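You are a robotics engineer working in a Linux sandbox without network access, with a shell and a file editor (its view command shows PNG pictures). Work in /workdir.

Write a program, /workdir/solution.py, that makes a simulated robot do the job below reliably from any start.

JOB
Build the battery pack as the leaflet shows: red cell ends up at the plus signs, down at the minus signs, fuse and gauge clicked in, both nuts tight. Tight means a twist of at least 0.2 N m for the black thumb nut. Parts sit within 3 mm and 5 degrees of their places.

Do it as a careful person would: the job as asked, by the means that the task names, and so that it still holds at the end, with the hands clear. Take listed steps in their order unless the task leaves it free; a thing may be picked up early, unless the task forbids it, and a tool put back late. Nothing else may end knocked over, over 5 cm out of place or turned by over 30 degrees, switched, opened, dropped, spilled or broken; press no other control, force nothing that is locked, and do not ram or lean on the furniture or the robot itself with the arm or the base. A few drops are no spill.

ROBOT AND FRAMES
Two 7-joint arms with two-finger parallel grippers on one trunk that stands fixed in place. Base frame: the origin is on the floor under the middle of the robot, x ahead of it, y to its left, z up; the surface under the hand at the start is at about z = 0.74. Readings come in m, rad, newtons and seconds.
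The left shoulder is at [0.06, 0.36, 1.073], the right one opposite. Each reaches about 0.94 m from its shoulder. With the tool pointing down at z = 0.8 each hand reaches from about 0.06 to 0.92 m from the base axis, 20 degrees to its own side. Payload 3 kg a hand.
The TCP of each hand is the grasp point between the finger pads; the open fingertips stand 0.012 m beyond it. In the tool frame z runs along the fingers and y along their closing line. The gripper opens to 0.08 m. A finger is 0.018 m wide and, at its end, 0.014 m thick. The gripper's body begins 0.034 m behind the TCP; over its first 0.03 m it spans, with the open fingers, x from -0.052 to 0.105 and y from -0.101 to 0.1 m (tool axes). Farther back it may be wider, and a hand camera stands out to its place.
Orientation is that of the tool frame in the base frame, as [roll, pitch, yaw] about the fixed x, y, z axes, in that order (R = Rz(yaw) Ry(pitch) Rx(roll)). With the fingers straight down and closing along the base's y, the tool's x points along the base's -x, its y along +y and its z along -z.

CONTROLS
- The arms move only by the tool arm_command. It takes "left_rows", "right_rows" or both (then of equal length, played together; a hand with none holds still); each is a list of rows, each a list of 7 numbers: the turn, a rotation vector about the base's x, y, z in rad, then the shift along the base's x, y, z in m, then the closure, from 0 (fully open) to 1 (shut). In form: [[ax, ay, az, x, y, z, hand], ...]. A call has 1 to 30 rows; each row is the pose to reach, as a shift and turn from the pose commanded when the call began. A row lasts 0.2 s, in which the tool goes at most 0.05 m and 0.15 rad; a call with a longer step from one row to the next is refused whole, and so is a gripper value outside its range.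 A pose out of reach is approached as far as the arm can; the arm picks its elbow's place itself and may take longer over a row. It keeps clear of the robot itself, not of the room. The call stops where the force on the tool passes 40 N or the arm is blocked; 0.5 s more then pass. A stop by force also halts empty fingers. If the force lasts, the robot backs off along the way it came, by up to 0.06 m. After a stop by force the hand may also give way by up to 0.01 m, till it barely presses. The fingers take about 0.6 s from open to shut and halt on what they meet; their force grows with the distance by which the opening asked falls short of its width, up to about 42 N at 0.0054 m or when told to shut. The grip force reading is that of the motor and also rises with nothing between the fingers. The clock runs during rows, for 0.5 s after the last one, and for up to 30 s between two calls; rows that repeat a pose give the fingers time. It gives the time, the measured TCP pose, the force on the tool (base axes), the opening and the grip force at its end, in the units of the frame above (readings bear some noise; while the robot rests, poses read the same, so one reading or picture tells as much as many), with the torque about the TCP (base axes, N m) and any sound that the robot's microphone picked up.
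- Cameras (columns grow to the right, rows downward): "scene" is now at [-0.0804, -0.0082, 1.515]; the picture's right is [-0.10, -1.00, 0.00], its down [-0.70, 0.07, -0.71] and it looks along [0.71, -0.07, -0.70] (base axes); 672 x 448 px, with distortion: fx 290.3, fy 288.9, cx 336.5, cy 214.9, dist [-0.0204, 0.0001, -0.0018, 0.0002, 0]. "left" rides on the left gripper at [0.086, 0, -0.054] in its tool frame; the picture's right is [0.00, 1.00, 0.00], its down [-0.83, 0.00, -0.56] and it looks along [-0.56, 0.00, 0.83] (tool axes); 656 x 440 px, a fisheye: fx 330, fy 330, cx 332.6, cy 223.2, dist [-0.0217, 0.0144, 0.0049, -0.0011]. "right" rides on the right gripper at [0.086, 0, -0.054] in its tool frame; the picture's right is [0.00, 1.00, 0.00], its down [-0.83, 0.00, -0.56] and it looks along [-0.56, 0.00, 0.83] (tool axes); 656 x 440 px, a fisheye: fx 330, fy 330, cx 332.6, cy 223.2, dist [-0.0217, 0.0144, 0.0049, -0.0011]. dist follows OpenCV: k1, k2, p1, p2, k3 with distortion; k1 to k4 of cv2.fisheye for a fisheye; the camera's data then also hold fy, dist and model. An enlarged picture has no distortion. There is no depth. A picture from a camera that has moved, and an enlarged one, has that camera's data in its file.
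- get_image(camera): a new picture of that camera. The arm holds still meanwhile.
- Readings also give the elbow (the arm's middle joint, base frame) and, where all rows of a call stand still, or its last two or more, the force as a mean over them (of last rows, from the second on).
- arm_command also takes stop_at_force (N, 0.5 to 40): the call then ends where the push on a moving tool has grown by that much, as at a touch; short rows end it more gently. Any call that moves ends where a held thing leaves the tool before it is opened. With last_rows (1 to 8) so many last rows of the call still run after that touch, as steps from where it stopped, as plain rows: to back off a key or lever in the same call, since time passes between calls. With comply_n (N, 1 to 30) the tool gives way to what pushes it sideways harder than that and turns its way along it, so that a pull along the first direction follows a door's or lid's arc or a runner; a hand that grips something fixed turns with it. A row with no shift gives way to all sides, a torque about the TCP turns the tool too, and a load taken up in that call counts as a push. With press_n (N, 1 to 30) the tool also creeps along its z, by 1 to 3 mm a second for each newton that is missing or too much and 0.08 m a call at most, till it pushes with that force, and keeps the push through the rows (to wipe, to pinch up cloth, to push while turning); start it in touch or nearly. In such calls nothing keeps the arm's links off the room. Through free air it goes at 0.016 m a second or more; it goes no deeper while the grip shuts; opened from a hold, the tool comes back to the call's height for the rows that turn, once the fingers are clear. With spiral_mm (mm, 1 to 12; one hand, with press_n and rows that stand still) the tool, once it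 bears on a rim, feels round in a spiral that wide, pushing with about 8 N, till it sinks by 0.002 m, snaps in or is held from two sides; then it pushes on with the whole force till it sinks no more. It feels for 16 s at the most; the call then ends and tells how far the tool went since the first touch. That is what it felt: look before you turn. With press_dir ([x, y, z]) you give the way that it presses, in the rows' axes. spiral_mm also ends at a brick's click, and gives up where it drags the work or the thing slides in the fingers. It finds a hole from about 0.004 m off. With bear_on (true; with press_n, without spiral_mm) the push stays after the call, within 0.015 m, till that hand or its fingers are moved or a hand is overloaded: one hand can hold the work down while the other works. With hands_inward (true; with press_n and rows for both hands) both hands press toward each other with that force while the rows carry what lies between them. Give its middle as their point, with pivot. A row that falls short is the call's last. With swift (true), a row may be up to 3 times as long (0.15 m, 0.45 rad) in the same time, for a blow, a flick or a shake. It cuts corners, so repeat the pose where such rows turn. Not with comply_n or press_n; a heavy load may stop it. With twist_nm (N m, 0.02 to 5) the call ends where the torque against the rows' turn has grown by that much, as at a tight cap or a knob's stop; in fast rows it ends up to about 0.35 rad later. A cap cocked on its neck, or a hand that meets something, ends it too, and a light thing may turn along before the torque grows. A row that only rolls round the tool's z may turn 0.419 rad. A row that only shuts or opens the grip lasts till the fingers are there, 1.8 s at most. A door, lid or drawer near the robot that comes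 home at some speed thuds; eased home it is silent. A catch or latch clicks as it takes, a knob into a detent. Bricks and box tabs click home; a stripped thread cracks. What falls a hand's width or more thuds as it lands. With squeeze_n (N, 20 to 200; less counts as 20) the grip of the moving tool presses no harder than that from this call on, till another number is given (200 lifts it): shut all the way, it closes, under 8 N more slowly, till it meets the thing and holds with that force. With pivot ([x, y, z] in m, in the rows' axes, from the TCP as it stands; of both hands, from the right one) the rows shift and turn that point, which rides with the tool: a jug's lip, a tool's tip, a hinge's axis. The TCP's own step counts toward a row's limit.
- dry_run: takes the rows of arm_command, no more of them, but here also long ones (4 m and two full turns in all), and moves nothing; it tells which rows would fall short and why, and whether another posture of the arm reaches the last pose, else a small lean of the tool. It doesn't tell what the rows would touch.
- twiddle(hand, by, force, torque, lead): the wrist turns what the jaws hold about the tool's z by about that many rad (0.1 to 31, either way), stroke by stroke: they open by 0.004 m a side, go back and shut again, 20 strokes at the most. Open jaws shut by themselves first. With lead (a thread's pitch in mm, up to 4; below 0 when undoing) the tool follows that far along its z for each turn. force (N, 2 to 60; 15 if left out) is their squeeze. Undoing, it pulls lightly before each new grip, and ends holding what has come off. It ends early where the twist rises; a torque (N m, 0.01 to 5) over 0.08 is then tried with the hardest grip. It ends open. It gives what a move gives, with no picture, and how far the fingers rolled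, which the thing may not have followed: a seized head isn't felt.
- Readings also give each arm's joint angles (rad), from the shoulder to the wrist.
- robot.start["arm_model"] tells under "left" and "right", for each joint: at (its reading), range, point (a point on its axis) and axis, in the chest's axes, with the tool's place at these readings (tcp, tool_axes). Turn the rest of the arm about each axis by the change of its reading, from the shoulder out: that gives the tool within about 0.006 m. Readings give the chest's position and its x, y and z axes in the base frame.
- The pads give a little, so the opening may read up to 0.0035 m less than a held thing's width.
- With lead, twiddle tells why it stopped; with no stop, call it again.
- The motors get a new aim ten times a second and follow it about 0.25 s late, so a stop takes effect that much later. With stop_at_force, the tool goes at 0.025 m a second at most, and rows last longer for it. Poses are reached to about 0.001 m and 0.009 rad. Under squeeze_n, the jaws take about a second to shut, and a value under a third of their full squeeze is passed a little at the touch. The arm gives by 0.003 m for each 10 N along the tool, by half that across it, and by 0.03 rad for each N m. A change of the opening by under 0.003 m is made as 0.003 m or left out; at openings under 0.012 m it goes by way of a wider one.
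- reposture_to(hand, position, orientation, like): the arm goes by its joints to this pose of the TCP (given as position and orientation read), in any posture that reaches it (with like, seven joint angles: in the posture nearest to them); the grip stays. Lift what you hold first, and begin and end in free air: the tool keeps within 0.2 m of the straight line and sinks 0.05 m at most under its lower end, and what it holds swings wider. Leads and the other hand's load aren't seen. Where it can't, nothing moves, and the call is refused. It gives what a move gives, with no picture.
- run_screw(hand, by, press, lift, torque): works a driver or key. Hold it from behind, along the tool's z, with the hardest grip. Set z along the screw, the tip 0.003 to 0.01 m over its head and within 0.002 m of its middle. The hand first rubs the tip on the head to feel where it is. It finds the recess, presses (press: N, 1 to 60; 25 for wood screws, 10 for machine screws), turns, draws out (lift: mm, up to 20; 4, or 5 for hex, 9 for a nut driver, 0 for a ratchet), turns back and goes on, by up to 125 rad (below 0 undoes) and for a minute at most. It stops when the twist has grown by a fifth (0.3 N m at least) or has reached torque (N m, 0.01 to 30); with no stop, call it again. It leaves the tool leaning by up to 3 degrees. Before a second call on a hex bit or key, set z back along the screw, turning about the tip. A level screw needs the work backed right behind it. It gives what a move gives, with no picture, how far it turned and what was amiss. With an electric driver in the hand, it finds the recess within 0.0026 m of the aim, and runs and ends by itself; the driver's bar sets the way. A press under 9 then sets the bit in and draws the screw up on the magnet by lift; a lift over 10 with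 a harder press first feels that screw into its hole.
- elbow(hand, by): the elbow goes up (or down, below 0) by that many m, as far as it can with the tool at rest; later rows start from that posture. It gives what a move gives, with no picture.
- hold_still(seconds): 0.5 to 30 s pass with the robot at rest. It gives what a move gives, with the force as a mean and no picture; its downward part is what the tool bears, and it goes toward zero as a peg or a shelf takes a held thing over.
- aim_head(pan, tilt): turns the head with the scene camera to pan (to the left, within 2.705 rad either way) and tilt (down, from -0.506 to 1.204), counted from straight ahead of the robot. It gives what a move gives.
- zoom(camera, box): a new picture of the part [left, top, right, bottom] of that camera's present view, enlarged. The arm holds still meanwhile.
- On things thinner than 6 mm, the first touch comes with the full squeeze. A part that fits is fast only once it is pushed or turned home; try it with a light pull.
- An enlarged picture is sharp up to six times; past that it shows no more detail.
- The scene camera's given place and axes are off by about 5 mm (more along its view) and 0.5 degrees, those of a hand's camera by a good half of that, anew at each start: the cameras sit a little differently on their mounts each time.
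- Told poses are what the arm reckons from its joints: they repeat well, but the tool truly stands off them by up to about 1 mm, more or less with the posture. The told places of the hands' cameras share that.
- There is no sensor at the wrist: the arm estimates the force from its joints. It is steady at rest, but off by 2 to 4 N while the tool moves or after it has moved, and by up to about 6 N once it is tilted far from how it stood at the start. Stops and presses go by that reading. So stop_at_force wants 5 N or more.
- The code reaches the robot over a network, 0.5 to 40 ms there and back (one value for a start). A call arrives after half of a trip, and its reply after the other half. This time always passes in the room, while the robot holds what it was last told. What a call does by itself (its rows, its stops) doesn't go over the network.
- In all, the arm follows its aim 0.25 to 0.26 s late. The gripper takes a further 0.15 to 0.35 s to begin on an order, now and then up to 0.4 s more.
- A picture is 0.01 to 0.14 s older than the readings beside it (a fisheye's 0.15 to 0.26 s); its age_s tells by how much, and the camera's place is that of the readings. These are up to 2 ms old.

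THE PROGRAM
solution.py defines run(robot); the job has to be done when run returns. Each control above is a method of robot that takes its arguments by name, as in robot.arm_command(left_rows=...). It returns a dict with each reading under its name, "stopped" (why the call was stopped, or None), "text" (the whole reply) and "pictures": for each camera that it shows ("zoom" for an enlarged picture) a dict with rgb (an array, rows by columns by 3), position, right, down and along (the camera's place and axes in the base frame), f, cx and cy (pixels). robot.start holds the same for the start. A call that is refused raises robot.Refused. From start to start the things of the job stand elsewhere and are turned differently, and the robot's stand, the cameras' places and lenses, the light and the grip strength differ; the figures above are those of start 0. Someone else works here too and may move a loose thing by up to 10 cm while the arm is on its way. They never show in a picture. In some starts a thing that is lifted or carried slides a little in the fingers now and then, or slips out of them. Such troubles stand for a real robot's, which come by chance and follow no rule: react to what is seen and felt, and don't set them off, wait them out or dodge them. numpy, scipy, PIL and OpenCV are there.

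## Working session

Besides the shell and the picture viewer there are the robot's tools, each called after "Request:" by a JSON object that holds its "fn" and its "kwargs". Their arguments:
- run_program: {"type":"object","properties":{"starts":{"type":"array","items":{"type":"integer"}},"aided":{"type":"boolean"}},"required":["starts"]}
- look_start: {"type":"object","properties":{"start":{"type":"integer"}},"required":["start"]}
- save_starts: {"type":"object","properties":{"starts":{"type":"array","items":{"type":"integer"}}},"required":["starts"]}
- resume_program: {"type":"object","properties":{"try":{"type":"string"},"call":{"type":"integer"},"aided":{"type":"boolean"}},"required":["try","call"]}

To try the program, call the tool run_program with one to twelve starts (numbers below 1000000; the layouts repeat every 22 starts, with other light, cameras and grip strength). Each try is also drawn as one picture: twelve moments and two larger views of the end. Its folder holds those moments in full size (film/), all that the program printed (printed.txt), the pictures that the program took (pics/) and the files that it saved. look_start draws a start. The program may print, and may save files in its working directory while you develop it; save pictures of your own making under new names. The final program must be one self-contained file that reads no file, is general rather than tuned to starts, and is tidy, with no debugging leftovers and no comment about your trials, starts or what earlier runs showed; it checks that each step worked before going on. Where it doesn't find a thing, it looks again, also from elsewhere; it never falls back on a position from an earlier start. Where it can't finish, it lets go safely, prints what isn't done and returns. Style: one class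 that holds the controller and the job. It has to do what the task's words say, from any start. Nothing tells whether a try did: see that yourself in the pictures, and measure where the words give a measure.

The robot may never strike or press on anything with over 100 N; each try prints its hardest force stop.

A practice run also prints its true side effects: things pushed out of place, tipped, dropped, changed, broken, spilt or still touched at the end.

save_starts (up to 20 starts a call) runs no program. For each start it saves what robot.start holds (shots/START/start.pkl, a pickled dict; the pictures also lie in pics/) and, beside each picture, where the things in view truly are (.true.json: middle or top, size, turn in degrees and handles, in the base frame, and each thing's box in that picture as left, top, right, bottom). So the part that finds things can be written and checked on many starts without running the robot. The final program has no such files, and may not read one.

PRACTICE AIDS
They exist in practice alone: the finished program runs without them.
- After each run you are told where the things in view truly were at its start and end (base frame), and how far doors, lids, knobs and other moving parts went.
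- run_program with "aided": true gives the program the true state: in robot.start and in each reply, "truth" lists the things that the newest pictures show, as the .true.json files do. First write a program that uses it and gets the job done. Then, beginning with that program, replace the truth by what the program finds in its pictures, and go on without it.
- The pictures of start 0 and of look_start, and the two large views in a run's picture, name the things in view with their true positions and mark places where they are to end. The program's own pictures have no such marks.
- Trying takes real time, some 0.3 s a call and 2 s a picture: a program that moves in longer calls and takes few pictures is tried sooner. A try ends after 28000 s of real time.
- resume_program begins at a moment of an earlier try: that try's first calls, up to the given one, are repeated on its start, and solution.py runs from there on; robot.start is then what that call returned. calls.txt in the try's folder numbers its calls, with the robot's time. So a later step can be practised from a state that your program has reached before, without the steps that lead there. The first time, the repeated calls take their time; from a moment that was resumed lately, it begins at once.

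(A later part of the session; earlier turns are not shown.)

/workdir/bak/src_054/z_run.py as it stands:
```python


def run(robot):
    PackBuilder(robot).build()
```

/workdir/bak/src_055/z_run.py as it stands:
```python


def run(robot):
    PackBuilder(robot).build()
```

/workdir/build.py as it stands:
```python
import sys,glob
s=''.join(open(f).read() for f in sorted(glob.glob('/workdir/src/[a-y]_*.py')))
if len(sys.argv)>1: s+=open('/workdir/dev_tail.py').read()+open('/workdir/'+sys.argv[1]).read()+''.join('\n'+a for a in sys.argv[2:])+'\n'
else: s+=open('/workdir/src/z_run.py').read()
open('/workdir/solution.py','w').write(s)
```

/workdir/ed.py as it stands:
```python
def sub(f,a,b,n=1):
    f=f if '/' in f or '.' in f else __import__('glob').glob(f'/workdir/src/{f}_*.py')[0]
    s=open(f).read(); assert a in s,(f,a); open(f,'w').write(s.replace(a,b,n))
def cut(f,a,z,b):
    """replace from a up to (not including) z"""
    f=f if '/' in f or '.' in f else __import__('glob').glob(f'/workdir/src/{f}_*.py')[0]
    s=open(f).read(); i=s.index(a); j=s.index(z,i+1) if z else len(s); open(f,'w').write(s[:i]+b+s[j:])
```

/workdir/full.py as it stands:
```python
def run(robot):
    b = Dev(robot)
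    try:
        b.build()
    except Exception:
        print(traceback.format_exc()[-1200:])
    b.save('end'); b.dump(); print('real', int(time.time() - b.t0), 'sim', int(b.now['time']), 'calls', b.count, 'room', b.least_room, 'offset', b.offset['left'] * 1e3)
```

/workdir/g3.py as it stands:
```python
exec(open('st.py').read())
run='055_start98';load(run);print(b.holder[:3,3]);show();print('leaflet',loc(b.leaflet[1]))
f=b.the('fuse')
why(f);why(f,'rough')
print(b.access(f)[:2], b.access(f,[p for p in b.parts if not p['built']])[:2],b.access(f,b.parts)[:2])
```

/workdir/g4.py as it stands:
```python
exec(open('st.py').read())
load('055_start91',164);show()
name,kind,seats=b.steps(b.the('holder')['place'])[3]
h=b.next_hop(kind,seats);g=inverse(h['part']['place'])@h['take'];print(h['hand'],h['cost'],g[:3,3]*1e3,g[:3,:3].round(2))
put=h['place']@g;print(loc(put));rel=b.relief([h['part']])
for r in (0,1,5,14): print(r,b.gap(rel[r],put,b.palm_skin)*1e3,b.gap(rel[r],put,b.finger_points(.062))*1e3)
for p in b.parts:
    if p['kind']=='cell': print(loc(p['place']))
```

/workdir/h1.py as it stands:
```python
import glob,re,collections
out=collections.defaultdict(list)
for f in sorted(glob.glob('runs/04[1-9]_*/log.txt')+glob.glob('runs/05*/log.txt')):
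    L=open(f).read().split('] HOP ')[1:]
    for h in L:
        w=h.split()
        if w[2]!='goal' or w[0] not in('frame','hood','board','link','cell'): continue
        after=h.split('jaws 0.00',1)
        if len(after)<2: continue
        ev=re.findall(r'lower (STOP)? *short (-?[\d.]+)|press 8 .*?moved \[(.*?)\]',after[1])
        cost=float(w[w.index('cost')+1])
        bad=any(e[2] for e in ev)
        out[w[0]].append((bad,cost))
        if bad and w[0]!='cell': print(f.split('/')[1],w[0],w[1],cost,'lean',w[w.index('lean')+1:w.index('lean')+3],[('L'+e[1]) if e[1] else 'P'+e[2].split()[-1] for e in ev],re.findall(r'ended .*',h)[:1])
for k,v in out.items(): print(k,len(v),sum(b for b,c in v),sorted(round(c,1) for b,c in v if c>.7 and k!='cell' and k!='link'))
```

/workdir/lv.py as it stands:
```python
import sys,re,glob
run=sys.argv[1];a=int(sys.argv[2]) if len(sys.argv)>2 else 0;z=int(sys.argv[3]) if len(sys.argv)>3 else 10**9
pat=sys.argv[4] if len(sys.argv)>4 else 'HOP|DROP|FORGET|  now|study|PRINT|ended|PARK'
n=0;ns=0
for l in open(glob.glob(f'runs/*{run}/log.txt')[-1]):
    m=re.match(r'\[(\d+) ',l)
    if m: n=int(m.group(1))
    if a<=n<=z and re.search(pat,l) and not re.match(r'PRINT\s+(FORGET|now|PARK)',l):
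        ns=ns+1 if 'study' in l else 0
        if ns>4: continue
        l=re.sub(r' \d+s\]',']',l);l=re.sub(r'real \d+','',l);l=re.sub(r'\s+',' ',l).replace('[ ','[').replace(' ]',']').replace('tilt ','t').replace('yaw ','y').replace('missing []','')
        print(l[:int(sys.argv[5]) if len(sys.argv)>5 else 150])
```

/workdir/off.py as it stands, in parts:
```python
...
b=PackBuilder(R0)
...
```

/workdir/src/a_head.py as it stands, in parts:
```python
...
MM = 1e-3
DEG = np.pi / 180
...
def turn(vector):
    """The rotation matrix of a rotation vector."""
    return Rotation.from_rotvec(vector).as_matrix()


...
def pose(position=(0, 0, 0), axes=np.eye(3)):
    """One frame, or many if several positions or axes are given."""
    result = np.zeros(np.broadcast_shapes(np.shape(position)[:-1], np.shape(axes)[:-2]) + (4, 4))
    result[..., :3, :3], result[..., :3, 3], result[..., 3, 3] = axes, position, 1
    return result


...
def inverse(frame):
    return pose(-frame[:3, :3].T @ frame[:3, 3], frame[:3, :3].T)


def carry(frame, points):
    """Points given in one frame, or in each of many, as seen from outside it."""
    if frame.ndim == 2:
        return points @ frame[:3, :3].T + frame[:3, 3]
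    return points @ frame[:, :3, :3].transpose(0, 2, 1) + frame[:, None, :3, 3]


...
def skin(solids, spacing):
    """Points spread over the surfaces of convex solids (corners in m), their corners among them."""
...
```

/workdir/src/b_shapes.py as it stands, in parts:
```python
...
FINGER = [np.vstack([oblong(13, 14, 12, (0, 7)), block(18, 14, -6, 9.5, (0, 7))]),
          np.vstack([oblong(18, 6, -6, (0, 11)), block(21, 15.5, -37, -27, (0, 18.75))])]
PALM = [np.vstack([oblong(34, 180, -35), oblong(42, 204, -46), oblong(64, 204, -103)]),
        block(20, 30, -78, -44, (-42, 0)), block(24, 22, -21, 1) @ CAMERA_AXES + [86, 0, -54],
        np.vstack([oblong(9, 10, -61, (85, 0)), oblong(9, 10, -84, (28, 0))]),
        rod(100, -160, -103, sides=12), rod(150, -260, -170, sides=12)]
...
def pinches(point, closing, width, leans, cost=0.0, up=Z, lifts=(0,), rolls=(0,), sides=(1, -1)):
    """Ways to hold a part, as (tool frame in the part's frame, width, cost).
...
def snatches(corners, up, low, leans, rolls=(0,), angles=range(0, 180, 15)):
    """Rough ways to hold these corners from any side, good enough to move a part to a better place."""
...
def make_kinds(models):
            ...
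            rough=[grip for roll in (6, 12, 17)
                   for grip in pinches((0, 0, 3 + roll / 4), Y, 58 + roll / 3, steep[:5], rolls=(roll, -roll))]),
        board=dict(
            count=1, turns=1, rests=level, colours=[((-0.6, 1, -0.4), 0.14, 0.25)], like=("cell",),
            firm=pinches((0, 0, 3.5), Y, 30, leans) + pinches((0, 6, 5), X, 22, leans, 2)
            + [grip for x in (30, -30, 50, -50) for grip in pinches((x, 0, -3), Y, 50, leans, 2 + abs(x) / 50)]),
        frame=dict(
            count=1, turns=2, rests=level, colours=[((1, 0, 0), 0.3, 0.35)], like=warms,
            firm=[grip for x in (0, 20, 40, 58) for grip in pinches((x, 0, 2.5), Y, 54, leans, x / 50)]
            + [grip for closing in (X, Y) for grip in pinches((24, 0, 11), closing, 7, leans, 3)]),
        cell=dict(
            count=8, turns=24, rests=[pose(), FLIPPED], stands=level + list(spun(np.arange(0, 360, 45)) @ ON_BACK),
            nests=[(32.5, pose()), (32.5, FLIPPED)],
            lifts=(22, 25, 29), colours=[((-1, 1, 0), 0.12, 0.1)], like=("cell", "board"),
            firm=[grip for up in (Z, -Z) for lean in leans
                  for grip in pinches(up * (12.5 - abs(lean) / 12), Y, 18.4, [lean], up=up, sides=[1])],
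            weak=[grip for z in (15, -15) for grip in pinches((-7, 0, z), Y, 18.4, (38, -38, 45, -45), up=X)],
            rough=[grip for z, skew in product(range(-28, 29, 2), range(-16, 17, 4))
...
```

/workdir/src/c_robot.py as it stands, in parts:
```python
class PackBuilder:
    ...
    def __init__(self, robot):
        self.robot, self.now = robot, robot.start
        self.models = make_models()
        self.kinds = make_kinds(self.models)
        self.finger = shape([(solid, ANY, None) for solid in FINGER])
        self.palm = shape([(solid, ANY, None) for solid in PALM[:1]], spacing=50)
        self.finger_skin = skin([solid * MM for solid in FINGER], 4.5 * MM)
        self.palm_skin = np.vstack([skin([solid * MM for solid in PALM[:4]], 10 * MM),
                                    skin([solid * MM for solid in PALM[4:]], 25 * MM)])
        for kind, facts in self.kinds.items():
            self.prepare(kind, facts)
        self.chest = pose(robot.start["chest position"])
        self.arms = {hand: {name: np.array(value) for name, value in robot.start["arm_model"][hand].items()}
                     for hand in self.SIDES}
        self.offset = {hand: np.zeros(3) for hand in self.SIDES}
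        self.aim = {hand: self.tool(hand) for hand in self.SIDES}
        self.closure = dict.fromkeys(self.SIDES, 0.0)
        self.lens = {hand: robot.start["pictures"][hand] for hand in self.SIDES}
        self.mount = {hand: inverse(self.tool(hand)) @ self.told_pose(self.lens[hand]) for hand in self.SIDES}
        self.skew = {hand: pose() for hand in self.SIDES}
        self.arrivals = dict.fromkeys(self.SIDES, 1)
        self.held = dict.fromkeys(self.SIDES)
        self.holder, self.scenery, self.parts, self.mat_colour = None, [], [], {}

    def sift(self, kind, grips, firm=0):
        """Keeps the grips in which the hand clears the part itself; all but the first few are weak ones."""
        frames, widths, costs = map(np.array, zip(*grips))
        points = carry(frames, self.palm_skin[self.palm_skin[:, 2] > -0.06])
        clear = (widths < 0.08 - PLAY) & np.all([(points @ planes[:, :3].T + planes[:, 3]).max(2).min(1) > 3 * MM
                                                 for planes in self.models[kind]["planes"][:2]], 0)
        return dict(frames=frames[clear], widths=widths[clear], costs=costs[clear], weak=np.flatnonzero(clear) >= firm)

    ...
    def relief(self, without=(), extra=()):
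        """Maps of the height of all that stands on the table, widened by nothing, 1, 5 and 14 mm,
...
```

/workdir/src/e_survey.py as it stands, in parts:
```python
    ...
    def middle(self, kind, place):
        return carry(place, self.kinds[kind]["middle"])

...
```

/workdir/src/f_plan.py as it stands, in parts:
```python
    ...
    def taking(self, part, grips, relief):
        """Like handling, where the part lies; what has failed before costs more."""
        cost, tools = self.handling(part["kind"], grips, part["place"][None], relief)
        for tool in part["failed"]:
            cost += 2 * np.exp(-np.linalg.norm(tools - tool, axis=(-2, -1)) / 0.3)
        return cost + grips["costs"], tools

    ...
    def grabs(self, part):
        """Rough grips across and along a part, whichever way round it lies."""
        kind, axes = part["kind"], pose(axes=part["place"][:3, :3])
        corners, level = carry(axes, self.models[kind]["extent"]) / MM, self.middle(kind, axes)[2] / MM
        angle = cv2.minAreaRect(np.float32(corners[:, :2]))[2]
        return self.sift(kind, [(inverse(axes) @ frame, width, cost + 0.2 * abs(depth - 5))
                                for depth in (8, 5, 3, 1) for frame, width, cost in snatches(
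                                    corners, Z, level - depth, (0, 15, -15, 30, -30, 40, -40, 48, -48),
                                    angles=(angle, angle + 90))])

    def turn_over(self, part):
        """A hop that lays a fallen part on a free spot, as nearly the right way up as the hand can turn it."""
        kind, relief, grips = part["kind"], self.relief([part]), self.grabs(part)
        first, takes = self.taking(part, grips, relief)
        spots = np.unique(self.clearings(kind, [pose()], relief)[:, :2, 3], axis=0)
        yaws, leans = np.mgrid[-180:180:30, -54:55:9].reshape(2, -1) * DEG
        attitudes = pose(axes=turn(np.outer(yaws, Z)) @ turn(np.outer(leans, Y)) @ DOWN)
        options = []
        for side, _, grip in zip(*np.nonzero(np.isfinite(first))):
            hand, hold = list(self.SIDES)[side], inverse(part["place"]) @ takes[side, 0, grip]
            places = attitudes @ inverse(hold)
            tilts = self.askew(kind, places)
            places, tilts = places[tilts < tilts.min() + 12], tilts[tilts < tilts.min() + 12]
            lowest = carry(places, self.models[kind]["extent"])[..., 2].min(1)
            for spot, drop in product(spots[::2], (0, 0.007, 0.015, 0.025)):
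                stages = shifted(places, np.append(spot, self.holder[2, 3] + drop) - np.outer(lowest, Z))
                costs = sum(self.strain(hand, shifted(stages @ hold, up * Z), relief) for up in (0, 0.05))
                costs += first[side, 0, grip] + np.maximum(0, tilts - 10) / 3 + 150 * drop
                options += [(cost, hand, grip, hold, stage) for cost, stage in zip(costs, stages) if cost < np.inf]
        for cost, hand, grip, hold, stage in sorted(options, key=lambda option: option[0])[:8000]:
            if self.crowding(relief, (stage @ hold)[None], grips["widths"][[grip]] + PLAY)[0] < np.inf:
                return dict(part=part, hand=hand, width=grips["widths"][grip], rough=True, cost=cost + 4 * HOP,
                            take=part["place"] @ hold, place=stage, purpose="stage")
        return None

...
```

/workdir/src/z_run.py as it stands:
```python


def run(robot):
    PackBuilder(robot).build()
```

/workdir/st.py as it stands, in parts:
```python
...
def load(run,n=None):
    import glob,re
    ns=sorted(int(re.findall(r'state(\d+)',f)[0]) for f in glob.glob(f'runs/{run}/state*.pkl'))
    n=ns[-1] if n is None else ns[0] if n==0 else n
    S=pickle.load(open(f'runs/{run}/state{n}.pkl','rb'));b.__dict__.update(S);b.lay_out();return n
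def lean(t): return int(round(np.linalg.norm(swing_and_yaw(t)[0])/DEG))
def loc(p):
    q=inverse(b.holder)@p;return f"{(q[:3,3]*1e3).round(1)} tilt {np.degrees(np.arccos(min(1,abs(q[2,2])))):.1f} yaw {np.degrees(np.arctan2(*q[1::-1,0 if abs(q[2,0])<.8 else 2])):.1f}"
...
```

View /workdir/v/a.png

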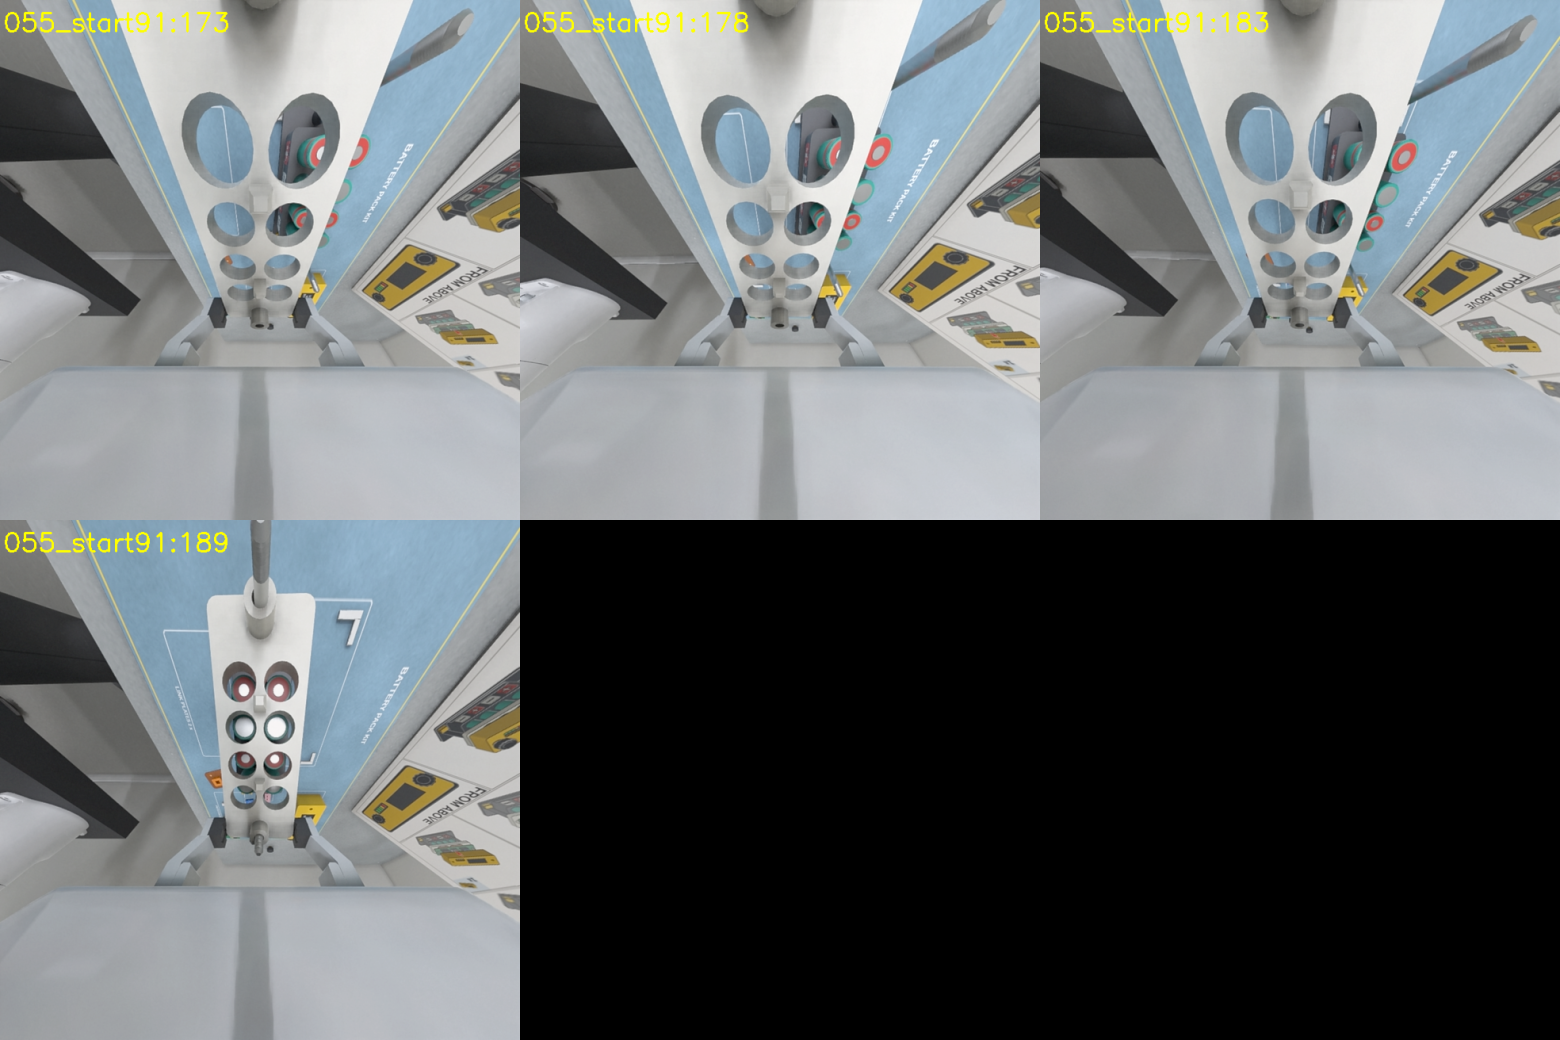

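```bash
cd /workdir; export OMP_NUM_THREADS=1; cat > g5.py <<'E'
exec(open('st.py').read())
print(len(b.palm_skin),len(b.finger_skin))
def skin2(solids, spacing, fine=2):
    points = [np.vstack(solids)]
    for corners in solids:
        for a, b_, c in corners[ConvexHull(corners).simplices]:
            count = int(fine * max(np.linalg.norm(side) for side in (b_ - a, c - a, c - b_)) / spacing) + 1
            one, two = (share.ravel() / count for share in np.indices((count + 1, count + 1)))
            points.append((a + one[:, None] * (b_ - a) + two[:, None] * (c - a))[one + two <= 1.001])
    corners=points[0];points = np.vstack(points)
    points=points[np.argsort(np.linalg.norm(points/spacing%1-.5,axis=1))]
    return np.vstack([corners,points[np.unique(np.floor(points / spacing), axis=0, return_index=True)[1]]])
for name,S,sp in (('palm',[s*MM for s in PALM[:4]],.01),('finger',[s*MM for s in FINGER],.0045)):
    dense=skin(S,.001)
    for nm,P in (('old',skin(S,sp)),('new',skin2(S,sp)),('new4',skin2(S,sp,4))):
        d=cKDTree(P).query(dense)[0];print(name,nm,len(P),(d.max()*1e3).round(1),(dense[d.argmax()]*1e3).round(),(np.percentile(d,[50,90,99])*1e3).round(1))
P=b.palm_skin;print((P[(P[:,2]>-.0355)&(abs(P[:,1])<.025)&(P[:,0]<.03)]*1e3).round())
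E
python g5.py; grep -n "40\b" runs/054_start38/printed.txt | head; python lv.py 054_start38 0 2000 'reply|STOP|PRINT|HOP' 150 | head -70
```

```text
934 221
palm old 760 10.5 [-11. -11. -35.] [3.9 6.1 8.5]
palm new 794 8.8 [   0.    0. -103.] [3.8 5.6 7.2]
palm new4 794 8.7 [100.  -0. -70.] [3.7 5.5 6.6]
finger old 229 4.6 [ 10.  13. -22.] [1.8 3.  3.9]
finger new 251 3.6 [-0.  8. -8.] [1.7 2.5 3.1]
finger new4 253 3.6 [-0.  0. 10.] [1.6 2.5 3. ]
[[-17.   2. -35.]
 [-17.  12. -35.]
 [-17.  21. -35.]
 [ 17.   2. -35.]
 [ 17.  12. -35.]
 [ 17.  21. -35.]
 [ 10. -17. -35.]
 [ 10.  -7. -35.]
 [ 10.   2. -35.]
 [ 10.  12. -35.]
 [ 10.  22. -35.]
 [ -0.   2. -35.]
 [ -0.  12. -35.]
 [ -0.  22. -35.]
 [ -0.  -2. -35.]
 [ -0. -12. -35.]
 [ -0. -22. -35.]]
[121] HOP cell left goal cost 0.00 lean 0 0 from [-169.2 -167. 32.5] t0.0 y89.9 
[135] HOP cell left goal cost 0.00 lean 0 0 from [-280.7 -62.8 32.5] t0.0 y89.9 
[148] HOP cell right goal cost 0.00 lean 0 0 from [-216.1 -86.9 32.5] t0.0 y89.9 
[162] HOP cell left goal cost 0.03 lean 7 7 from [-383. -144.7 32.5] t0.0 y89.9 
[178] HOP cell right goal cost 0.00 lean 0 0 from [-227. -124.8 32.] t0.0 y89.9 
[192] HOP cell left goal cost 0.00 lean 0 0 from [-281.1 -125. 32.5] t0.0 y0.0 
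[206] HOP cell left goal cost 0.00 lean 0 0 from [-173. -62.6 32.] t0.0 y89.9 
[219] HOP cell left goal cost 0.00 lean 0 0 from [-334.9 -62.4 32.] t0.0 y89.9 
[232] HOP frame left goal cost 0.03 lean 7 7 from [-208.3 47.7 0.] t0.0 y-144.5 
[247] HOP link right goal cost 0.00 lean 0 0 from [76.4 -95.5 -0.] t0.0 y135.8 
[261] HOP link left goal cost 0.00 lean 0 0 from [-94.8 -122.8 -0.] t0.0 y127.4 
[277] HOP board left goal cost 0.04 lean 16 7 from [254.4 -144.4 6.4] t14.5 y1.4 
[290] HOP fuse right stage rough cost 15.02 lean 22 22 from [174.7 -7.7 2.6] t90.0 y-106.7 
[296] lower STOP short 2.40 xy [0.2 0.6] F [-1.6 -0.6 1.6] 
[304] lower STOP short 3.10 xy [0.2 0.6] F [-3. 0.3 1.] 
[307] HOP fuse left nest cost 6.85 lean 50 34 from [-202.2 10.4 2.6] t90.0 y-122.5 
[315] lower STOP short 2.12 xy [0.8 0.2] F [-1. 2.8 -0.4] 
[344] HOP fuse right goal cost 0.00 lean 0 0 from [165. -36. 8.6] t0.3 y0.1 
[380] reply: None {'heard': 'snap'} 
[384] HOP gauge right stage rough cost 20.89 lean 15 45 from [45. 162.9 31.9] t39.7 y-3.7 
[394] HOP gauge right stage rough cost 20.77 lean 30 54 from [46.9 159.2 31.8] t43.2 y-3.3 
[487] HOP gauge right nest cost 5.50 lean 40 40 from [393.2 -124.6 3.3] t75.0 y-142.8 
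[502] HOP gauge right goal cost 0.00 lean 1 0 from [-227.5 -126.2 22.6] t0.7 y-28.5 
[537] reply: None {'heard': 'snap'} 
[541] HOP hood right goal cost 0.00 lean 0 0 from [288.6 87. -0.] t0.0 y-72.8 
[556] HOP nut right goal cost 0.00 lean 0 0 from [270.1 -72.7 -0.] t0.0 y87.5 
[566] lower STOP short 2.32 xy [-0.7 0.4] F [-3.9 -1. 1.4] 
[635] reply: the torque grew by the amount asked {} 
[663] reply: the torque grew by the amount asked {} 
[667] reply: the torque grew by the amount asked {} 
[671] reply: the torque grew by the amount asked {} 
[675] reply: the torque grew by the amount asked {} 
[678] HOP nut right goal cost 0.01 lean 0 0 from [418. 65.4 -7.9] t0.0 y103.2 
[688] lower STOP short 2.54 xy [-0.3 0.4] F [-2.9 0.1 1.] 
[785] reply: the torque grew by the amount asked {} 
[789] reply: the torque grew by the amount asked {} 
[793] reply: the torque grew by the amount asked {} 
PRINT The pack is built. 
PRINT sim 1590 calls 797 room (0.04, 392) offset [0.8 0.5 -0.1] 
```

```bash
cd /workdir; export OMP_NUM_THREADS=1; python h1.py | cut -c1-260; grep -h -i "force stop" runs/05[245]_start*/printed.txt | head -3; ls runs/054_start38; grep -n -i "stop" runs/054_start38/calls.txt | cut -c1-200 | head -20
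```

```text
041_start51 board right 0.05 lean ['7', '0'] ['L34.68', 'P-36.4'] ['ended [ 1.   1.3 80.2] tilt 0.2 yaw 0.2 built']
041_start51 hood right 0.0 lean ['0', '0'] ['L37.11', 'P-27.', 'L10.61', 'P-0.5', 'L36.14', 'P-14.9', 'L21.24', 'P0.', 'L35.46', 'P-29.7', 'L5.96', 'P-0.1', 'L29.71', 'P-22.2', 'L8.51', 'P-3.2', 'L4.71', 'P-0.8'] []
041_start53 hood right 2.79 lean ['30', '30'] ['L25.86', 'P-0.7', 'L25.05', 'P-1.2', 'L26.19', 'P-0.1', 'L25.61', 'P-1.1', 'L17.20'] ['ended [218.6  59.8   0. ] tilt 0.0 yaw 0.2 ']
041_start53 hood right 0.12 lean ['7', '7'] ['L26.04', 'P-0.5', 'L25.83', 'P-1.', 'L25.05', 'P-0.3', 'L26.04', 'P-1.2', 'L16.43'] ['ended [ -59.2 -109.7    0. ] tilt 0.0 yaw 31.6 ']
041_start53 hood right 0.44 lean ['0', '0'] ['L26.27', 'P-0.5', 'L26.00', 'P-0.3', 'L26.04', 'P-0.2', 'L26.10', 'P-1.2', 'L15.97'] ['ended [159.8  49.8   0. ] tilt 0.0 yaw -29.2 ']
041_start53 hood right 0.0 lean ['0', '0'] ['L26.58', 'P-0.6', 'L25.50', 'P-1.1', 'L25.95', 'P-0.3', 'L26.39', 'P-0.2', 'L15.87'] ['ended [160.   50.9   0. ] tilt 0.0 yaw -29.8 ']
041_start53 hood right 3.12 lean ['31', '30'] ['L25.81', 'P0.', 'L25.86', 'P-1.4', 'L34.33', 'P-8.8', 'L25.73', 'P-1.8', 'L36.59', 'P-11.7', 'L24.89', 'P-0.7', 'L16.77'] ['ended [219.6  60.5   0. ] tilt 0.0 yaw -0.8 ']
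041_start53 hood right 0.12 lean ['7', '7'] ['L25.48', 'P-0.5', 'L36.17', 'P-13.', 'L23.17', 'P0.1', 'L35.12', 'P-11.7', 'L23.52', 'P-0.7', 'L36.19', 'P-13.1', 'L23.09', 'P-0.3', 'L14.35'] ['ended [ -60.4 -109.5   -3.5] tilt 0.6 yaw 29.9 ']
041_start53 hood left 0.03 lean ['6', '7'] ['L25.21', 'P-0.1', 'L25.43', 'P-0.3', 'L25.36', 'P0.2', 'L25.60', 'P-0.6', 'L16.62'] ['ended [-239.4   49.4    0. ] tilt 0.0 yaw 61.9 ']
041_start53 hood left 0.13 lean ['0', '0'] ['L24.94', 'P-0.4', 'L25.17', 'P-0.2', 'L25.15', 'P-0.5', 'L25.20', 'P-0.2', 'L16.50'] ['ended [-239.6   49.2    0. ] tilt 0.0 yaw 31.1 ']
046_start68 link left 0.01 lean ['0', '0'] ['L5.75', 'P-5.4'] ['ended [-25.   -1.4  71.1] tilt 0.1 yaw 90.0 built']
046_start69 hood right 0.0 lean ['0', '0'] ['L29.88', 'P-30.8'] ['ended [ 1.8  0.2 77.9] tilt 0.1 yaw -0.1 built']
046_start75 board right 0.01 lean ['0', '0'] ['L7.45', 'P0.', 'L0.65'] ['ended [-0.4  0.2 80.7] tilt 0.0 yaw 0.3 built']
052_start19 hood right 0.99 lean ['30', '30'] ['L5.80', 'P-3.2', 'L2.60', 'P-1.'] ['ended [ 0.4 -0.3 77.8] tilt 0.1 yaw 0.2 built']
055_start91 frame left 1.79 lean ['8', '7'] ['L8.35', 'P0.9', 'L8.01', 'P-0.1', 'L8.18', 'P0.3', 'L65.80', 'P-3.7', 'L59.60', 'P-5.', 'L54.50', 'P-3.5', 'L0.97'] []
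cell 472 14 []
frame 58 1 [1.3, 1.4, 1.8, 3.9, 4.5, 4.5, 4.5, 4.7, 4.9, 4.9, 4.9, 5.2, 6.2, 6.2, 6.9]
link 121 1 []
board 59 2 [0.9, 1.1, 1.1, 1.7, 1.7, 1.7, 1.7, 2.0, 2.0, 2.0]
hood 69 11 [0.7, 0.9, 0.9, 1.0, 1.0, 1.0, 1.8, 1.8, 2.1, 2.3, 2.5, 2.5, 2.5, 2.8, 3.1]
calls.txt
dump.pkl
film
film.png
log.txt
pics
printed.txt
solution.py
state121.pkl
state135.pkl
state148.pkl
state162.pkl
state178.pkl
state192.pkl
state206.pkl
state219.pkl
state232.pkl
state247.pkl
state261.pkl
state277.pkl
state290.pkl
state307.pkl
state344.pkl
state384.pkl
state394.pkl
state487.pkl
state502.pkl
state541.pkl
state556.pkl
state678.pkl
state797.pkl
```

```bash
cd /workdir; export OMP_NUM_THREADS=1; python - <<'E'
from ed import *
sub('c','''                                    skin([solid * MM for solid in PALM[4:]], 25 * MM)])''','''                                    skin([solid * MM for solid in PALM[4:]], 25 * MM),
                                    np.mgrid[-12:13:8, -84:85:8, -35:-34].reshape(3, -1).T * MM])''')
sub('b','''            firm=[grip for x in (0, 20, 40, 58) for grip in pinches((x, 0, 2.5), Y, 54, leans, x / 50)]
            + [grip for closing in (X, Y) for grip in pinches((24, 0, 11), closing, 7, leans, 3)]),''','''            firm=[grip for x in (0, 20, 40) for grip in pinches((x, 0, 2.5), Y, 54, leans, x / 50)]
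            + [grip for closing in (X, Y) for grip in pinches((24, 0, 11), closing, 7, leans, 3)],
            weak=pinches((58, 0, 2.5), Y, 54, leans, 1.2)),''')
E
python build.py full.py; python g4.py | head -20 | tail -10; python g3.py; cat > m5.py <<'E'
exec(open('st.py').read())
B=pickle.load(open('bad0.pkl','rb'))+pickle.load(open('bad1.pkl','rb'))
last=None
for s,kind,parts,i in B:
    if s!=last: load(f'052_start{s}' if s>10 else f'046_start{s+66}',0);last=s
    b.parts=parts;part=parts[i];gone=[q for q in parts if not q['built']]
    axes=pose(axes=part['place'][:3,:3]);corners=carry(axes,b.models[kind]['extent'])/MM;level=b.middle(kind,axes)[2]/MM
    low=corners[:,2].min()
    res=[]
    for name,depths,rolls in (('any',(low+1,low+3),(0,)),('roll',(low+1,),(6,-6,12,-12))):
        G=[(inverse(axes)@f,w,c) for d in depths for f,w,c in snatches(corners,Z,d,(0,15,-15,30,-30,36,-36,42,-42,48,-48,54,-54),rolls,range(0,180,10))]
        g=b.sift(kind,G)
        res.append(b.taking(part,g,b.relief(gone))[0].min() if len(g['widths']) else np.inf)
    T=[(inverse(axes)@f,w,c) for a in range(0,180,10) for f,w,c in pinches(np.append(b.middle(kind,axes)[:2]/MM,corners[:,2].max()+2),turn(Z*a*DEG)@X,0,(0,15,-15,30,-30,36,-36,42,-42,48,-48,54,-54))]
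    res.append(b.taking(part,b.sift(kind,T),b.relief(gone))[0].min())
    print(s,kind,loc(part['place']),part['place'][:2,3].round(2),np.round(res,1),flush=True)
E
timeout 550 python m5.py
```

```text
 [-0.   -1.   -0.  ]
 [ 0.12 -0.   -0.99]]
[-39.6   0.   74.7] tilt 7.0 yaw 180.0
0 36.450383046342516 55.99699460208629
1 36.44299207039037 55.996934997441514
5 9.959410137664438 23.996691333653676
14 -6.096280192698034 -8.47627676784779
[-35.8 -11.6  38.5] tilt 0.2 yaw 105.8
[-11.8  11.4  38.5] tilt 0.4 yaw 75.8
[ 36.3 -12.1  38.5] tilt 0.4 yaw 134.7
[0.77 0.05 0.75]
hood [311.4  86.5   0. ] tilt 0.0 yaw 156.0
nut [296.  -37.6   0. ] tilt 0.0 yaw 93.4
nut [349.6 -87.2   0. ] tilt 0.0 yaw 100.6
gauge [400.2 -34.    1.7] tilt 81.6 yaw -150.6
fuse [95.5 94.4  2.7] tilt 90.0 yaw 98.6
leaflet [-49.7 200.2  -5.1] tilt 0.4 yaw 1.5
left grips reach 0 of 32 []
right grips reach 0 of 32 []
left rough reach 0 of 112 []
right rough reach 3 of 112 ['L38 s0.8 f0.9 p-71.3', 'L46 s5.8 f0.9 p-74.1', 'L46 s0.7 f0.9 p-74.2']
(np.float64(inf), 'left') (np.float64(inf), 'left') (np.float64(7.451821682447499), 'right')
0 link [-60.4 116.7   0. ] tilt 0.0 yaw 126.3 [0.89 0.06] [inf inf inf]
0 link [-81.5 127.8   0. ] tilt 0.0 yaw 126.3 [0.9  0.08] [inf inf 2.4]
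0 hood [356.8 156.2   0. ] tilt 0.0 yaw -2.3 [ 0.93 -0.36] [inf inf 0.6]
4 frame [-207.2  139.8    0. ] tilt 0.0 yaw 149.9 [0.96 0.11] [inf inf inf]
4 frame [-249.8  114.4    0. ] tilt 0.0 yaw 149.9 [0.94 0.15] [inf inf inf]
4 frame [-253.1  114.5    0. ] tilt 0.0 yaw 149.9 [0.94 0.15] [inf inf inf]
4 link [46.1 97.1  0. ] tilt 0.0 yaw 157.1 [ 0.92 -0.15] [inf inf inf]
4 link [ 51.1 108.6   0. ] tilt 0.0 yaw 157.1 [ 0.93 -0.15] [inf inf inf]
4 link [-68.2  84.6   0. ] tilt 0.0 yaw 157.1 [ 0.91 -0.03] [inf inf inf]
4 link [103.1  87.    0. ] tilt 0.0 yaw 157.1 [ 0.91 -0.2 ] [inf inf inf]
4 link [-46.5 136.1   0. ] tilt 0.0 yaw 157.1 [ 0.96 -0.05] [inf inf inf]
4 link [102.7  74.2   0. ] tilt 0.0 yaw 157.1 [ 0.9 -0.2] [inf inf inf]
4 fuse [135.7   7.1   2.6] tilt 90.0 yaw -17.8 [ 0.83 -0.24] [0.2 inf 0.1]
6 frame [-122.2   88.     0. ] tilt 0.0 yaw 163.7 [0.86 0.02] [inf inf 1.6]
6 frame [-151.1  159.     0. ] tilt 0.0 yaw 163.7 [0.93 0.05] [inf inf inf]
6 frame [-186.7  149.1    0. ] tilt 0.0 yaw 163.7 [0.92 0.09] [inf inf inf]
6 hood [191.5 140.7   0. ] tilt 0.0 yaw -0.1 [ 0.91 -0.29] [inf inf 0.4]
10 fuse [148.8 143.2   2.7] tilt 90.0 yaw -81.9 [ 0.92 -0.1 ] [inf inf inf]
10 hood [263.7 164.    0. ] tilt 0.0 yaw 156.4 [ 0.94 -0.21] [inf inf 1.2]
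10 hood [292.1 180.6   0. ] tilt 0.0 yaw 156.4 [ 0.95 -0.24] [inf inf inf]
10 hood [314.9 171.2   0. ] tilt 0.0 yaw 156.4 [ 0.95 -0.27] [inf inf 1.2]
14 link [16.  77.7  0. ] tilt 0.0 yaw 99.3 [0.8  0.03] [inf inf inf]
14 fuse [196.2 156.7  -5.5] tilt 90.0 yaw -110.6 [ 0.88 -0.15] [1.3 inf 0.4]
14 fuse [ 93.4 155.7  -5.5] tilt 90.0 yaw -110.6 [ 0.88 -0.04] [inf inf 3.8]
14 fuse [104.8 151.1  -5.5] tilt 90.0 yaw -110.6 [ 0.88 -0.06] [3.6 inf 1.7]
18 link [-72.7 105.    0. ] tilt 0.0 yaw 133.3 [0.88 0.02] [inf inf inf]
18 link [-13.4 129.8   0. ] tilt 0.0 yaw 133.3 [ 0.9  -0.04] [inf inf inf]
18 link [-29.   76.4   0. ] tilt 0.0 yaw 133.3 [ 0.85 -0.02] [inf inf inf]
20 link [-43.3  67.5   0. ] tilt 0.0 yaw 89.0 [0.79 0.04] [inf inf inf]
20 link [-31.5 143.6   0. ] tilt 0.0 yaw 89.0 [0.87 0.03] [inf inf inf]
20 fuse [ 259.5 -112.2    2.7] tilt 90.0 yaw -166.7 [ 0.61 -0.26] [0.5 inf 0. ]
1 link [-47.5 135.1   0. ] tilt 0.0 yaw 127.0 [0.91 0.05] [inf inf inf]
1 link [-57.8 113.9   0. ] tilt 0.0 yaw 127.0 [0.89 0.06] [inf inf inf]
1 link [-7.3 94.6  0. ] tilt 0.0 yaw 127.0 [0.87 0.01] [inf inf inf]
1 link [ 92.6 138.1   0. ] tilt 0.0 yaw 127.0 [ 0.91 -0.09] [inf inf inf]
1 link [ 64.1 126.3   0. ] tilt 0.0 yaw 127.0 [ 0.9  -0.06] [inf inf inf]
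1 fuse [ 92.8 119.4   2.7] tilt 90.0 yaw 117.0 [ 0.9  -0.09] [inf inf inf]
1 fuse [ 89.1 139.3   0.4] tilt 90.0 yaw 117.0 [ 0.92 -0.09] [inf inf inf]
1 fuse [83.2 78.2  2.7] tilt 90.0 yaw 117.0 [ 0.85 -0.08] [inf inf inf]
1 fuse [ 83.1 111.    2.7] tilt 90.0 yaw 117.0 [ 0.89 -0.08] [inf inf inf]
1 fuse [124.  112.    2.7] tilt 90.0 yaw 117.0 [ 0.89 -0.12] [1.5 inf 0.8]
1 fuse [73.  92.9  2.7] tilt 90.0 yaw 117.0 [ 0.87 -0.07] [inf inf inf]
1 fuse [ 74.3 162.2  -5.5] tilt 90.0 yaw 117.0 [ 0.94 -0.07] [inf inf inf]
1 gauge [300.4 177.5  -1.7] tilt 90.0 yaw -168.0 [ 0.95 -0.3 ] [inf inf inf]
1 gauge [280.9 171.4  -1.7] tilt 90.0 yaw -168.0 [ 0.95 -0.28] [inf inf inf]
1 nut [398.2  91.5  -8. ] tilt 0.0 yaw 98.3 [ 0.87 -0.4 ] [inf inf 0.1]
3 fuse [237.  -61.5   2.6] tilt 90.0 yaw -79.4 [ 0.61 -0.34] [ 0. inf  0.]
5 link [-9.1 94.9  0. ] tilt 0.0 yaw 88.4 [ 0.87 -0.09] [inf inf inf]
5 link [21.7 68.6  0. ] tilt 0.0 yaw 88.4 [ 0.84 -0.12] [inf inf inf]
5 link [19.7 73.8  0. ] tilt 0.0 yaw 88.4 [ 0.85 -0.12] [inf inf inf]
5 fuse [ 95.  -31.1   2.6] tilt 90.0 yaw -161.8 [ 0.74 -0.19] [1.4 inf 0.6]
5 nut [244.9 183.5  -7.9] tilt 0.0 yaw 106.9 [ 0.96 -0.34] [inf inf inf]
5 nut [297.  185.   -7.8] tilt 0.0 yaw 106.9 [ 0.96 -0.4 ] [inf inf inf]
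5 nut [328.1 186.   -7.8] tilt 0.0 yaw 106.9 [ 0.96 -0.43] [inf inf inf]
11 fuse [136.2 158.2  -5.2] tilt 90.0 yaw 54.0 [ 0.93 -0.09] [inf inf inf]
11 fuse [116.4 139.1   0.4] tilt 90.0 yaw 54.0 [ 0.91 -0.07] [inf inf inf]
11 fuse [222.1 163.6  -5.2] tilt 90.0 yaw 54.0 [ 0.94 -0.17] [inf inf inf]
11 fuse [143.  134.8   0.4] tilt 90.0 yaw 54.0 [ 0.91 -0.09] [inf inf inf]
11 fuse [183.2 135.5   0.4] tilt 90.0 yaw 54.0 [ 0.91 -0.13] [1.7 inf 1.4]
13 link [-20.8  70.7   0. ] tilt 0.0 yaw 126.5 [ 0.8  -0.08] [inf inf inf]
17 fuse [78.9 77.2  2.7] tilt 90.0 yaw 158.9 [ 0.85 -0.03] [inf inf inf]
19 fuse [135.4  88.9   2.7] tilt 89.9 yaw 125.7 [ 0.91 -0.23] [2.6 inf 1.6]
19 fuse [226.6 145.8   0.4] tilt 89.9 yaw 125.7 [ 0.97 -0.32] [inf inf inf]
19 fuse [164.9 140.5   0.4] tilt 89.9 yaw 125.7 [ 0.97 -0.26] [inf inf inf]
19 fuse [167.2  -5.8   2.7] tilt 89.9 yaw 125.7 [ 0.82 -0.27] [1.2 inf 0.1]
19 fuse [114.   50.4   2.7] tilt 89.9 yaw 125.7 [ 0.88 -0.21] [1.3 inf 1. ]
19 fuse [189.6 131.2   2.7] tilt 89.9 yaw 125.7 [ 0.96 -0.29] [inf inf inf]
19 hood [318.  188.6   0.1] tilt 0.1 yaw -110.6 [ 1.01 -0.42] [inf inf inf]
19 hood [322.2 176.7   0.1] tilt 0.1 yaw -110.6 [ 1.   -0.42] [inf inf inf]
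```

```bash
cd /workdir; export OMP_NUM_THREADS=1; python - <<'E'
from ed import *
sub('f','''        """Rough grips across and along a part, whichever way round it lies."""''','''        """Rough grips of a part, whichever way round it lies; those across and along it cost least."""''')
sub('f','''        return self.sift(kind, [(inverse(axes) @ frame, width, cost + 0.2 * abs(depth - 5))
                                for depth in (8, 5, 3, 1) for frame, width, cost in snatches(
                                    corners, Z, level - depth, (0, 15, -15, 30, -30, 40, -40, 48, -48),
                                    angles=(angle, angle + 90))])''','''        leans = (0, 15, -15, 30, -30, 40, -40, 48, -48)
        return self.sift(kind, [(inverse(axes) @ frame, width, cost + 0.2 * abs(depth - 5) + 20 * bool(skew % 90))
                                for depth, skew in product((8, 5, 3, 1), range(0, 180, 15)) for frame, width, cost
                                in snatches(corners, Z, level - depth, leans, angles=[angle + skew])])''')
sub('f','''        for side, _, grip in zip(*np.nonzero(np.isfinite(first))):''','''        for side, _, grip in zip(*np.nonzero(first < first.min() + 15)):''')
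E
python build.py full.py; cat > m6.py <<'E'
exec(open('st.py').read())
B=pickle.load(open('bad0.pkl','rb'))+pickle.load(open('bad1.pkl','rb'))
last=None
for n,(s,kind,parts,i) in enumerate(B):
    if kind!='fuse' or n%2!=int(sys.argv[1]): continue
    if s!=last: load(f'052_start{s}' if s>10 else f'046_start{s+66}',0);last=s
    b.parts=parts;part=parts[i];t=time.time()
    h=b.turn_over(part)
    if h: print(s,kind,loc(part['place']),h['hand'],round(h['cost'],1),round(h['width']*1e3,1),lean(h['take']),loc(h['place']),round(time.time()-t),flush=True)
E
(timeout 500 python m6.py 0 > m0.txt & timeout 500 python m6.py 1 > m1.txt; wait); cat m0.txt m1.txt
```

```text
4 fuse [135.7   7.1   2.6] tilt 90.0 yaw -17.8 right 12.9 19.4 15 [-103.  -130.1    3. ] tilt 90.0 yaw -60.0 1
14 fuse [196.2 156.7  -5.5] tilt 90.0 yaw -110.6 right 14.8 19.4 30 [ 108.1 -112.1    3.1] tilt 90.0 yaw 120.0 0
14 fuse [104.8 151.1  -5.5] tilt 90.0 yaw -110.6 right 37.0 23.0 40 [136.3  31.1   3.4] tilt 89.0 yaw 15.0 0
20 fuse [ 259.5 -112.2    2.7] tilt 90.0 yaw -166.7 right 13.5 19.4 0 [-110.  -137.3    2.6] tilt 90.0 yaw -180.0 1
1 fuse [124.  112.    2.7] tilt 90.0 yaw 117.0 right 34.7 25.0 30 [  58.2 -122.4    2.9] tilt 88.5 yaw -30.0 1
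3 fuse [237.  -61.5   2.6] tilt 90.0 yaw -79.4 right 12.8 19.4 0 [ -90.  -137.3    2.6] tilt 90.0 yaw 0.0 1
5 fuse [ 95.  -31.1   2.6] tilt 90.0 yaw -161.8 right 14.6 19.4 30 [ 122.8 -129.4    3.2] tilt 90.0 yaw -60.0 1
19 fuse [167.2  -5.8   2.7] tilt 89.9 yaw 125.7 right 13.6 19.4 15 [ -98.4 -127.4    3. ] tilt 89.9 yaw 120.0 1
19 fuse [135.4  88.9   2.7] tilt 89.9 yaw 125.7 right 38.7 23.0 48 [ -95.8 -130.9    3.1] tilt 89.2 yaw 15.0 1
19 fuse [114.   50.4   2.7] tilt 89.9 yaw 125.7 right 34.6 25.0 30 [ -97.8 -128.2    3.2] tilt 88.4 yaw 89.9 1
```

```bash
cd /workdir; export OMP_NUM_THREADS=1; (timeout 570 python q3.py 0 1 2 3 4 5 6 7 8 9 10 > m0.txt & timeout 570 python q3.py 11 12 13 14 15 16 17 18 19 20 21 > m1.txt; wait); cat m0.txt m1.txt | cut -c1-420; awk 'length>120' src/*.py
```

```text
0 [ 0.78 -0.  ] 21 hops fusL46/38>n(7.6)
1 [0.78 0.  ] 24 hops fusL50/37>n(6.5)
2 [0.73 0.  ] 20 hops fusL50/37>n(6.7) gauR31[b-0.28 r15 t71]/50>n(6.0)
3 [ 0.67 -0.1 ] 21 hops fusL50/37>n(6.6)
4 [ 0.82 -0.1 ] 28 hops fusR46/38[b-0.23 r18 t36]>n(8.1) gauR45/45>n(5.1)!0.9,1.4 hooR30/30[b-0.00 r16 t56]>s(5.2)
5 [ 0.78 -0.1 ] 23 hops fusR50[b0.23 r63 t5]/34[b-0.24 r17 t39]>n(8.3)
6 [ 0.77 -0.1 ] 21 hops fusR46/38[b-0.34 r15 t41]>n(8.3)
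7 [ 0.67 -0.15] 20 hops fusR50[b0.30 r58 t24]/34[b-0.47 r6 t45]>n(10.2)
8 [ 0.67 -0.05] 21 hops fusR22/22[b-0.16 r16 t42]~>s(14.1) fusL50/37>n(7.0)
9 [ 0.72 -0.  ] 21 hops fusL46/38>n(7.3)
10 [0.77 0.05] 22 hops fusL50/37>n(7.9) gauL45[b0.28 r57 t16]/45>n(4.9)
11 [0.78 0.05] 22 hops fusL46[b0.27 r59 t15]/38>n(8.8)
12 [0.68 0.  ] 21 hops fusL50/34>n(7.0)
13 [ 0.73 -0.1 ] 22 hops fusR50/34[b-0.34 r14 t42]>n(8.1)
14 [0.72 0.05] 21 hops fusR34[b0.50 r35 t147]/34>s(14.1) fusL50[b0.22 r63 t7]/34>n(8.1)
15 [0.72 0.05] 20 hops fusL50/37>n(7.4)
16 [ 0.67 -0.05] 20 hops fusL50[b0.25 r62 t92]/37>n(7.9)
17 [0.77 0.05] 21 hops fusL46/38>n(9.1)
18 [ 0.77 -0.05] 24 hops fusR50/34[b-0.19 r28 t33]>n(7.3)
19 [ 0.82 -0.1 ] 23 hops fusR50/37[b-0.20 r19 t36]>n(7.7)
20 [0.73 0.  ] 22 hops fusL50/37>n(6.7)
21 [0.67 0.05] 19 hops fusL50/34>n(7.6)
```

```bash
cd /workdir; cp -r src bak/src_056; python build.py full.py
```

```text
(no output)
```

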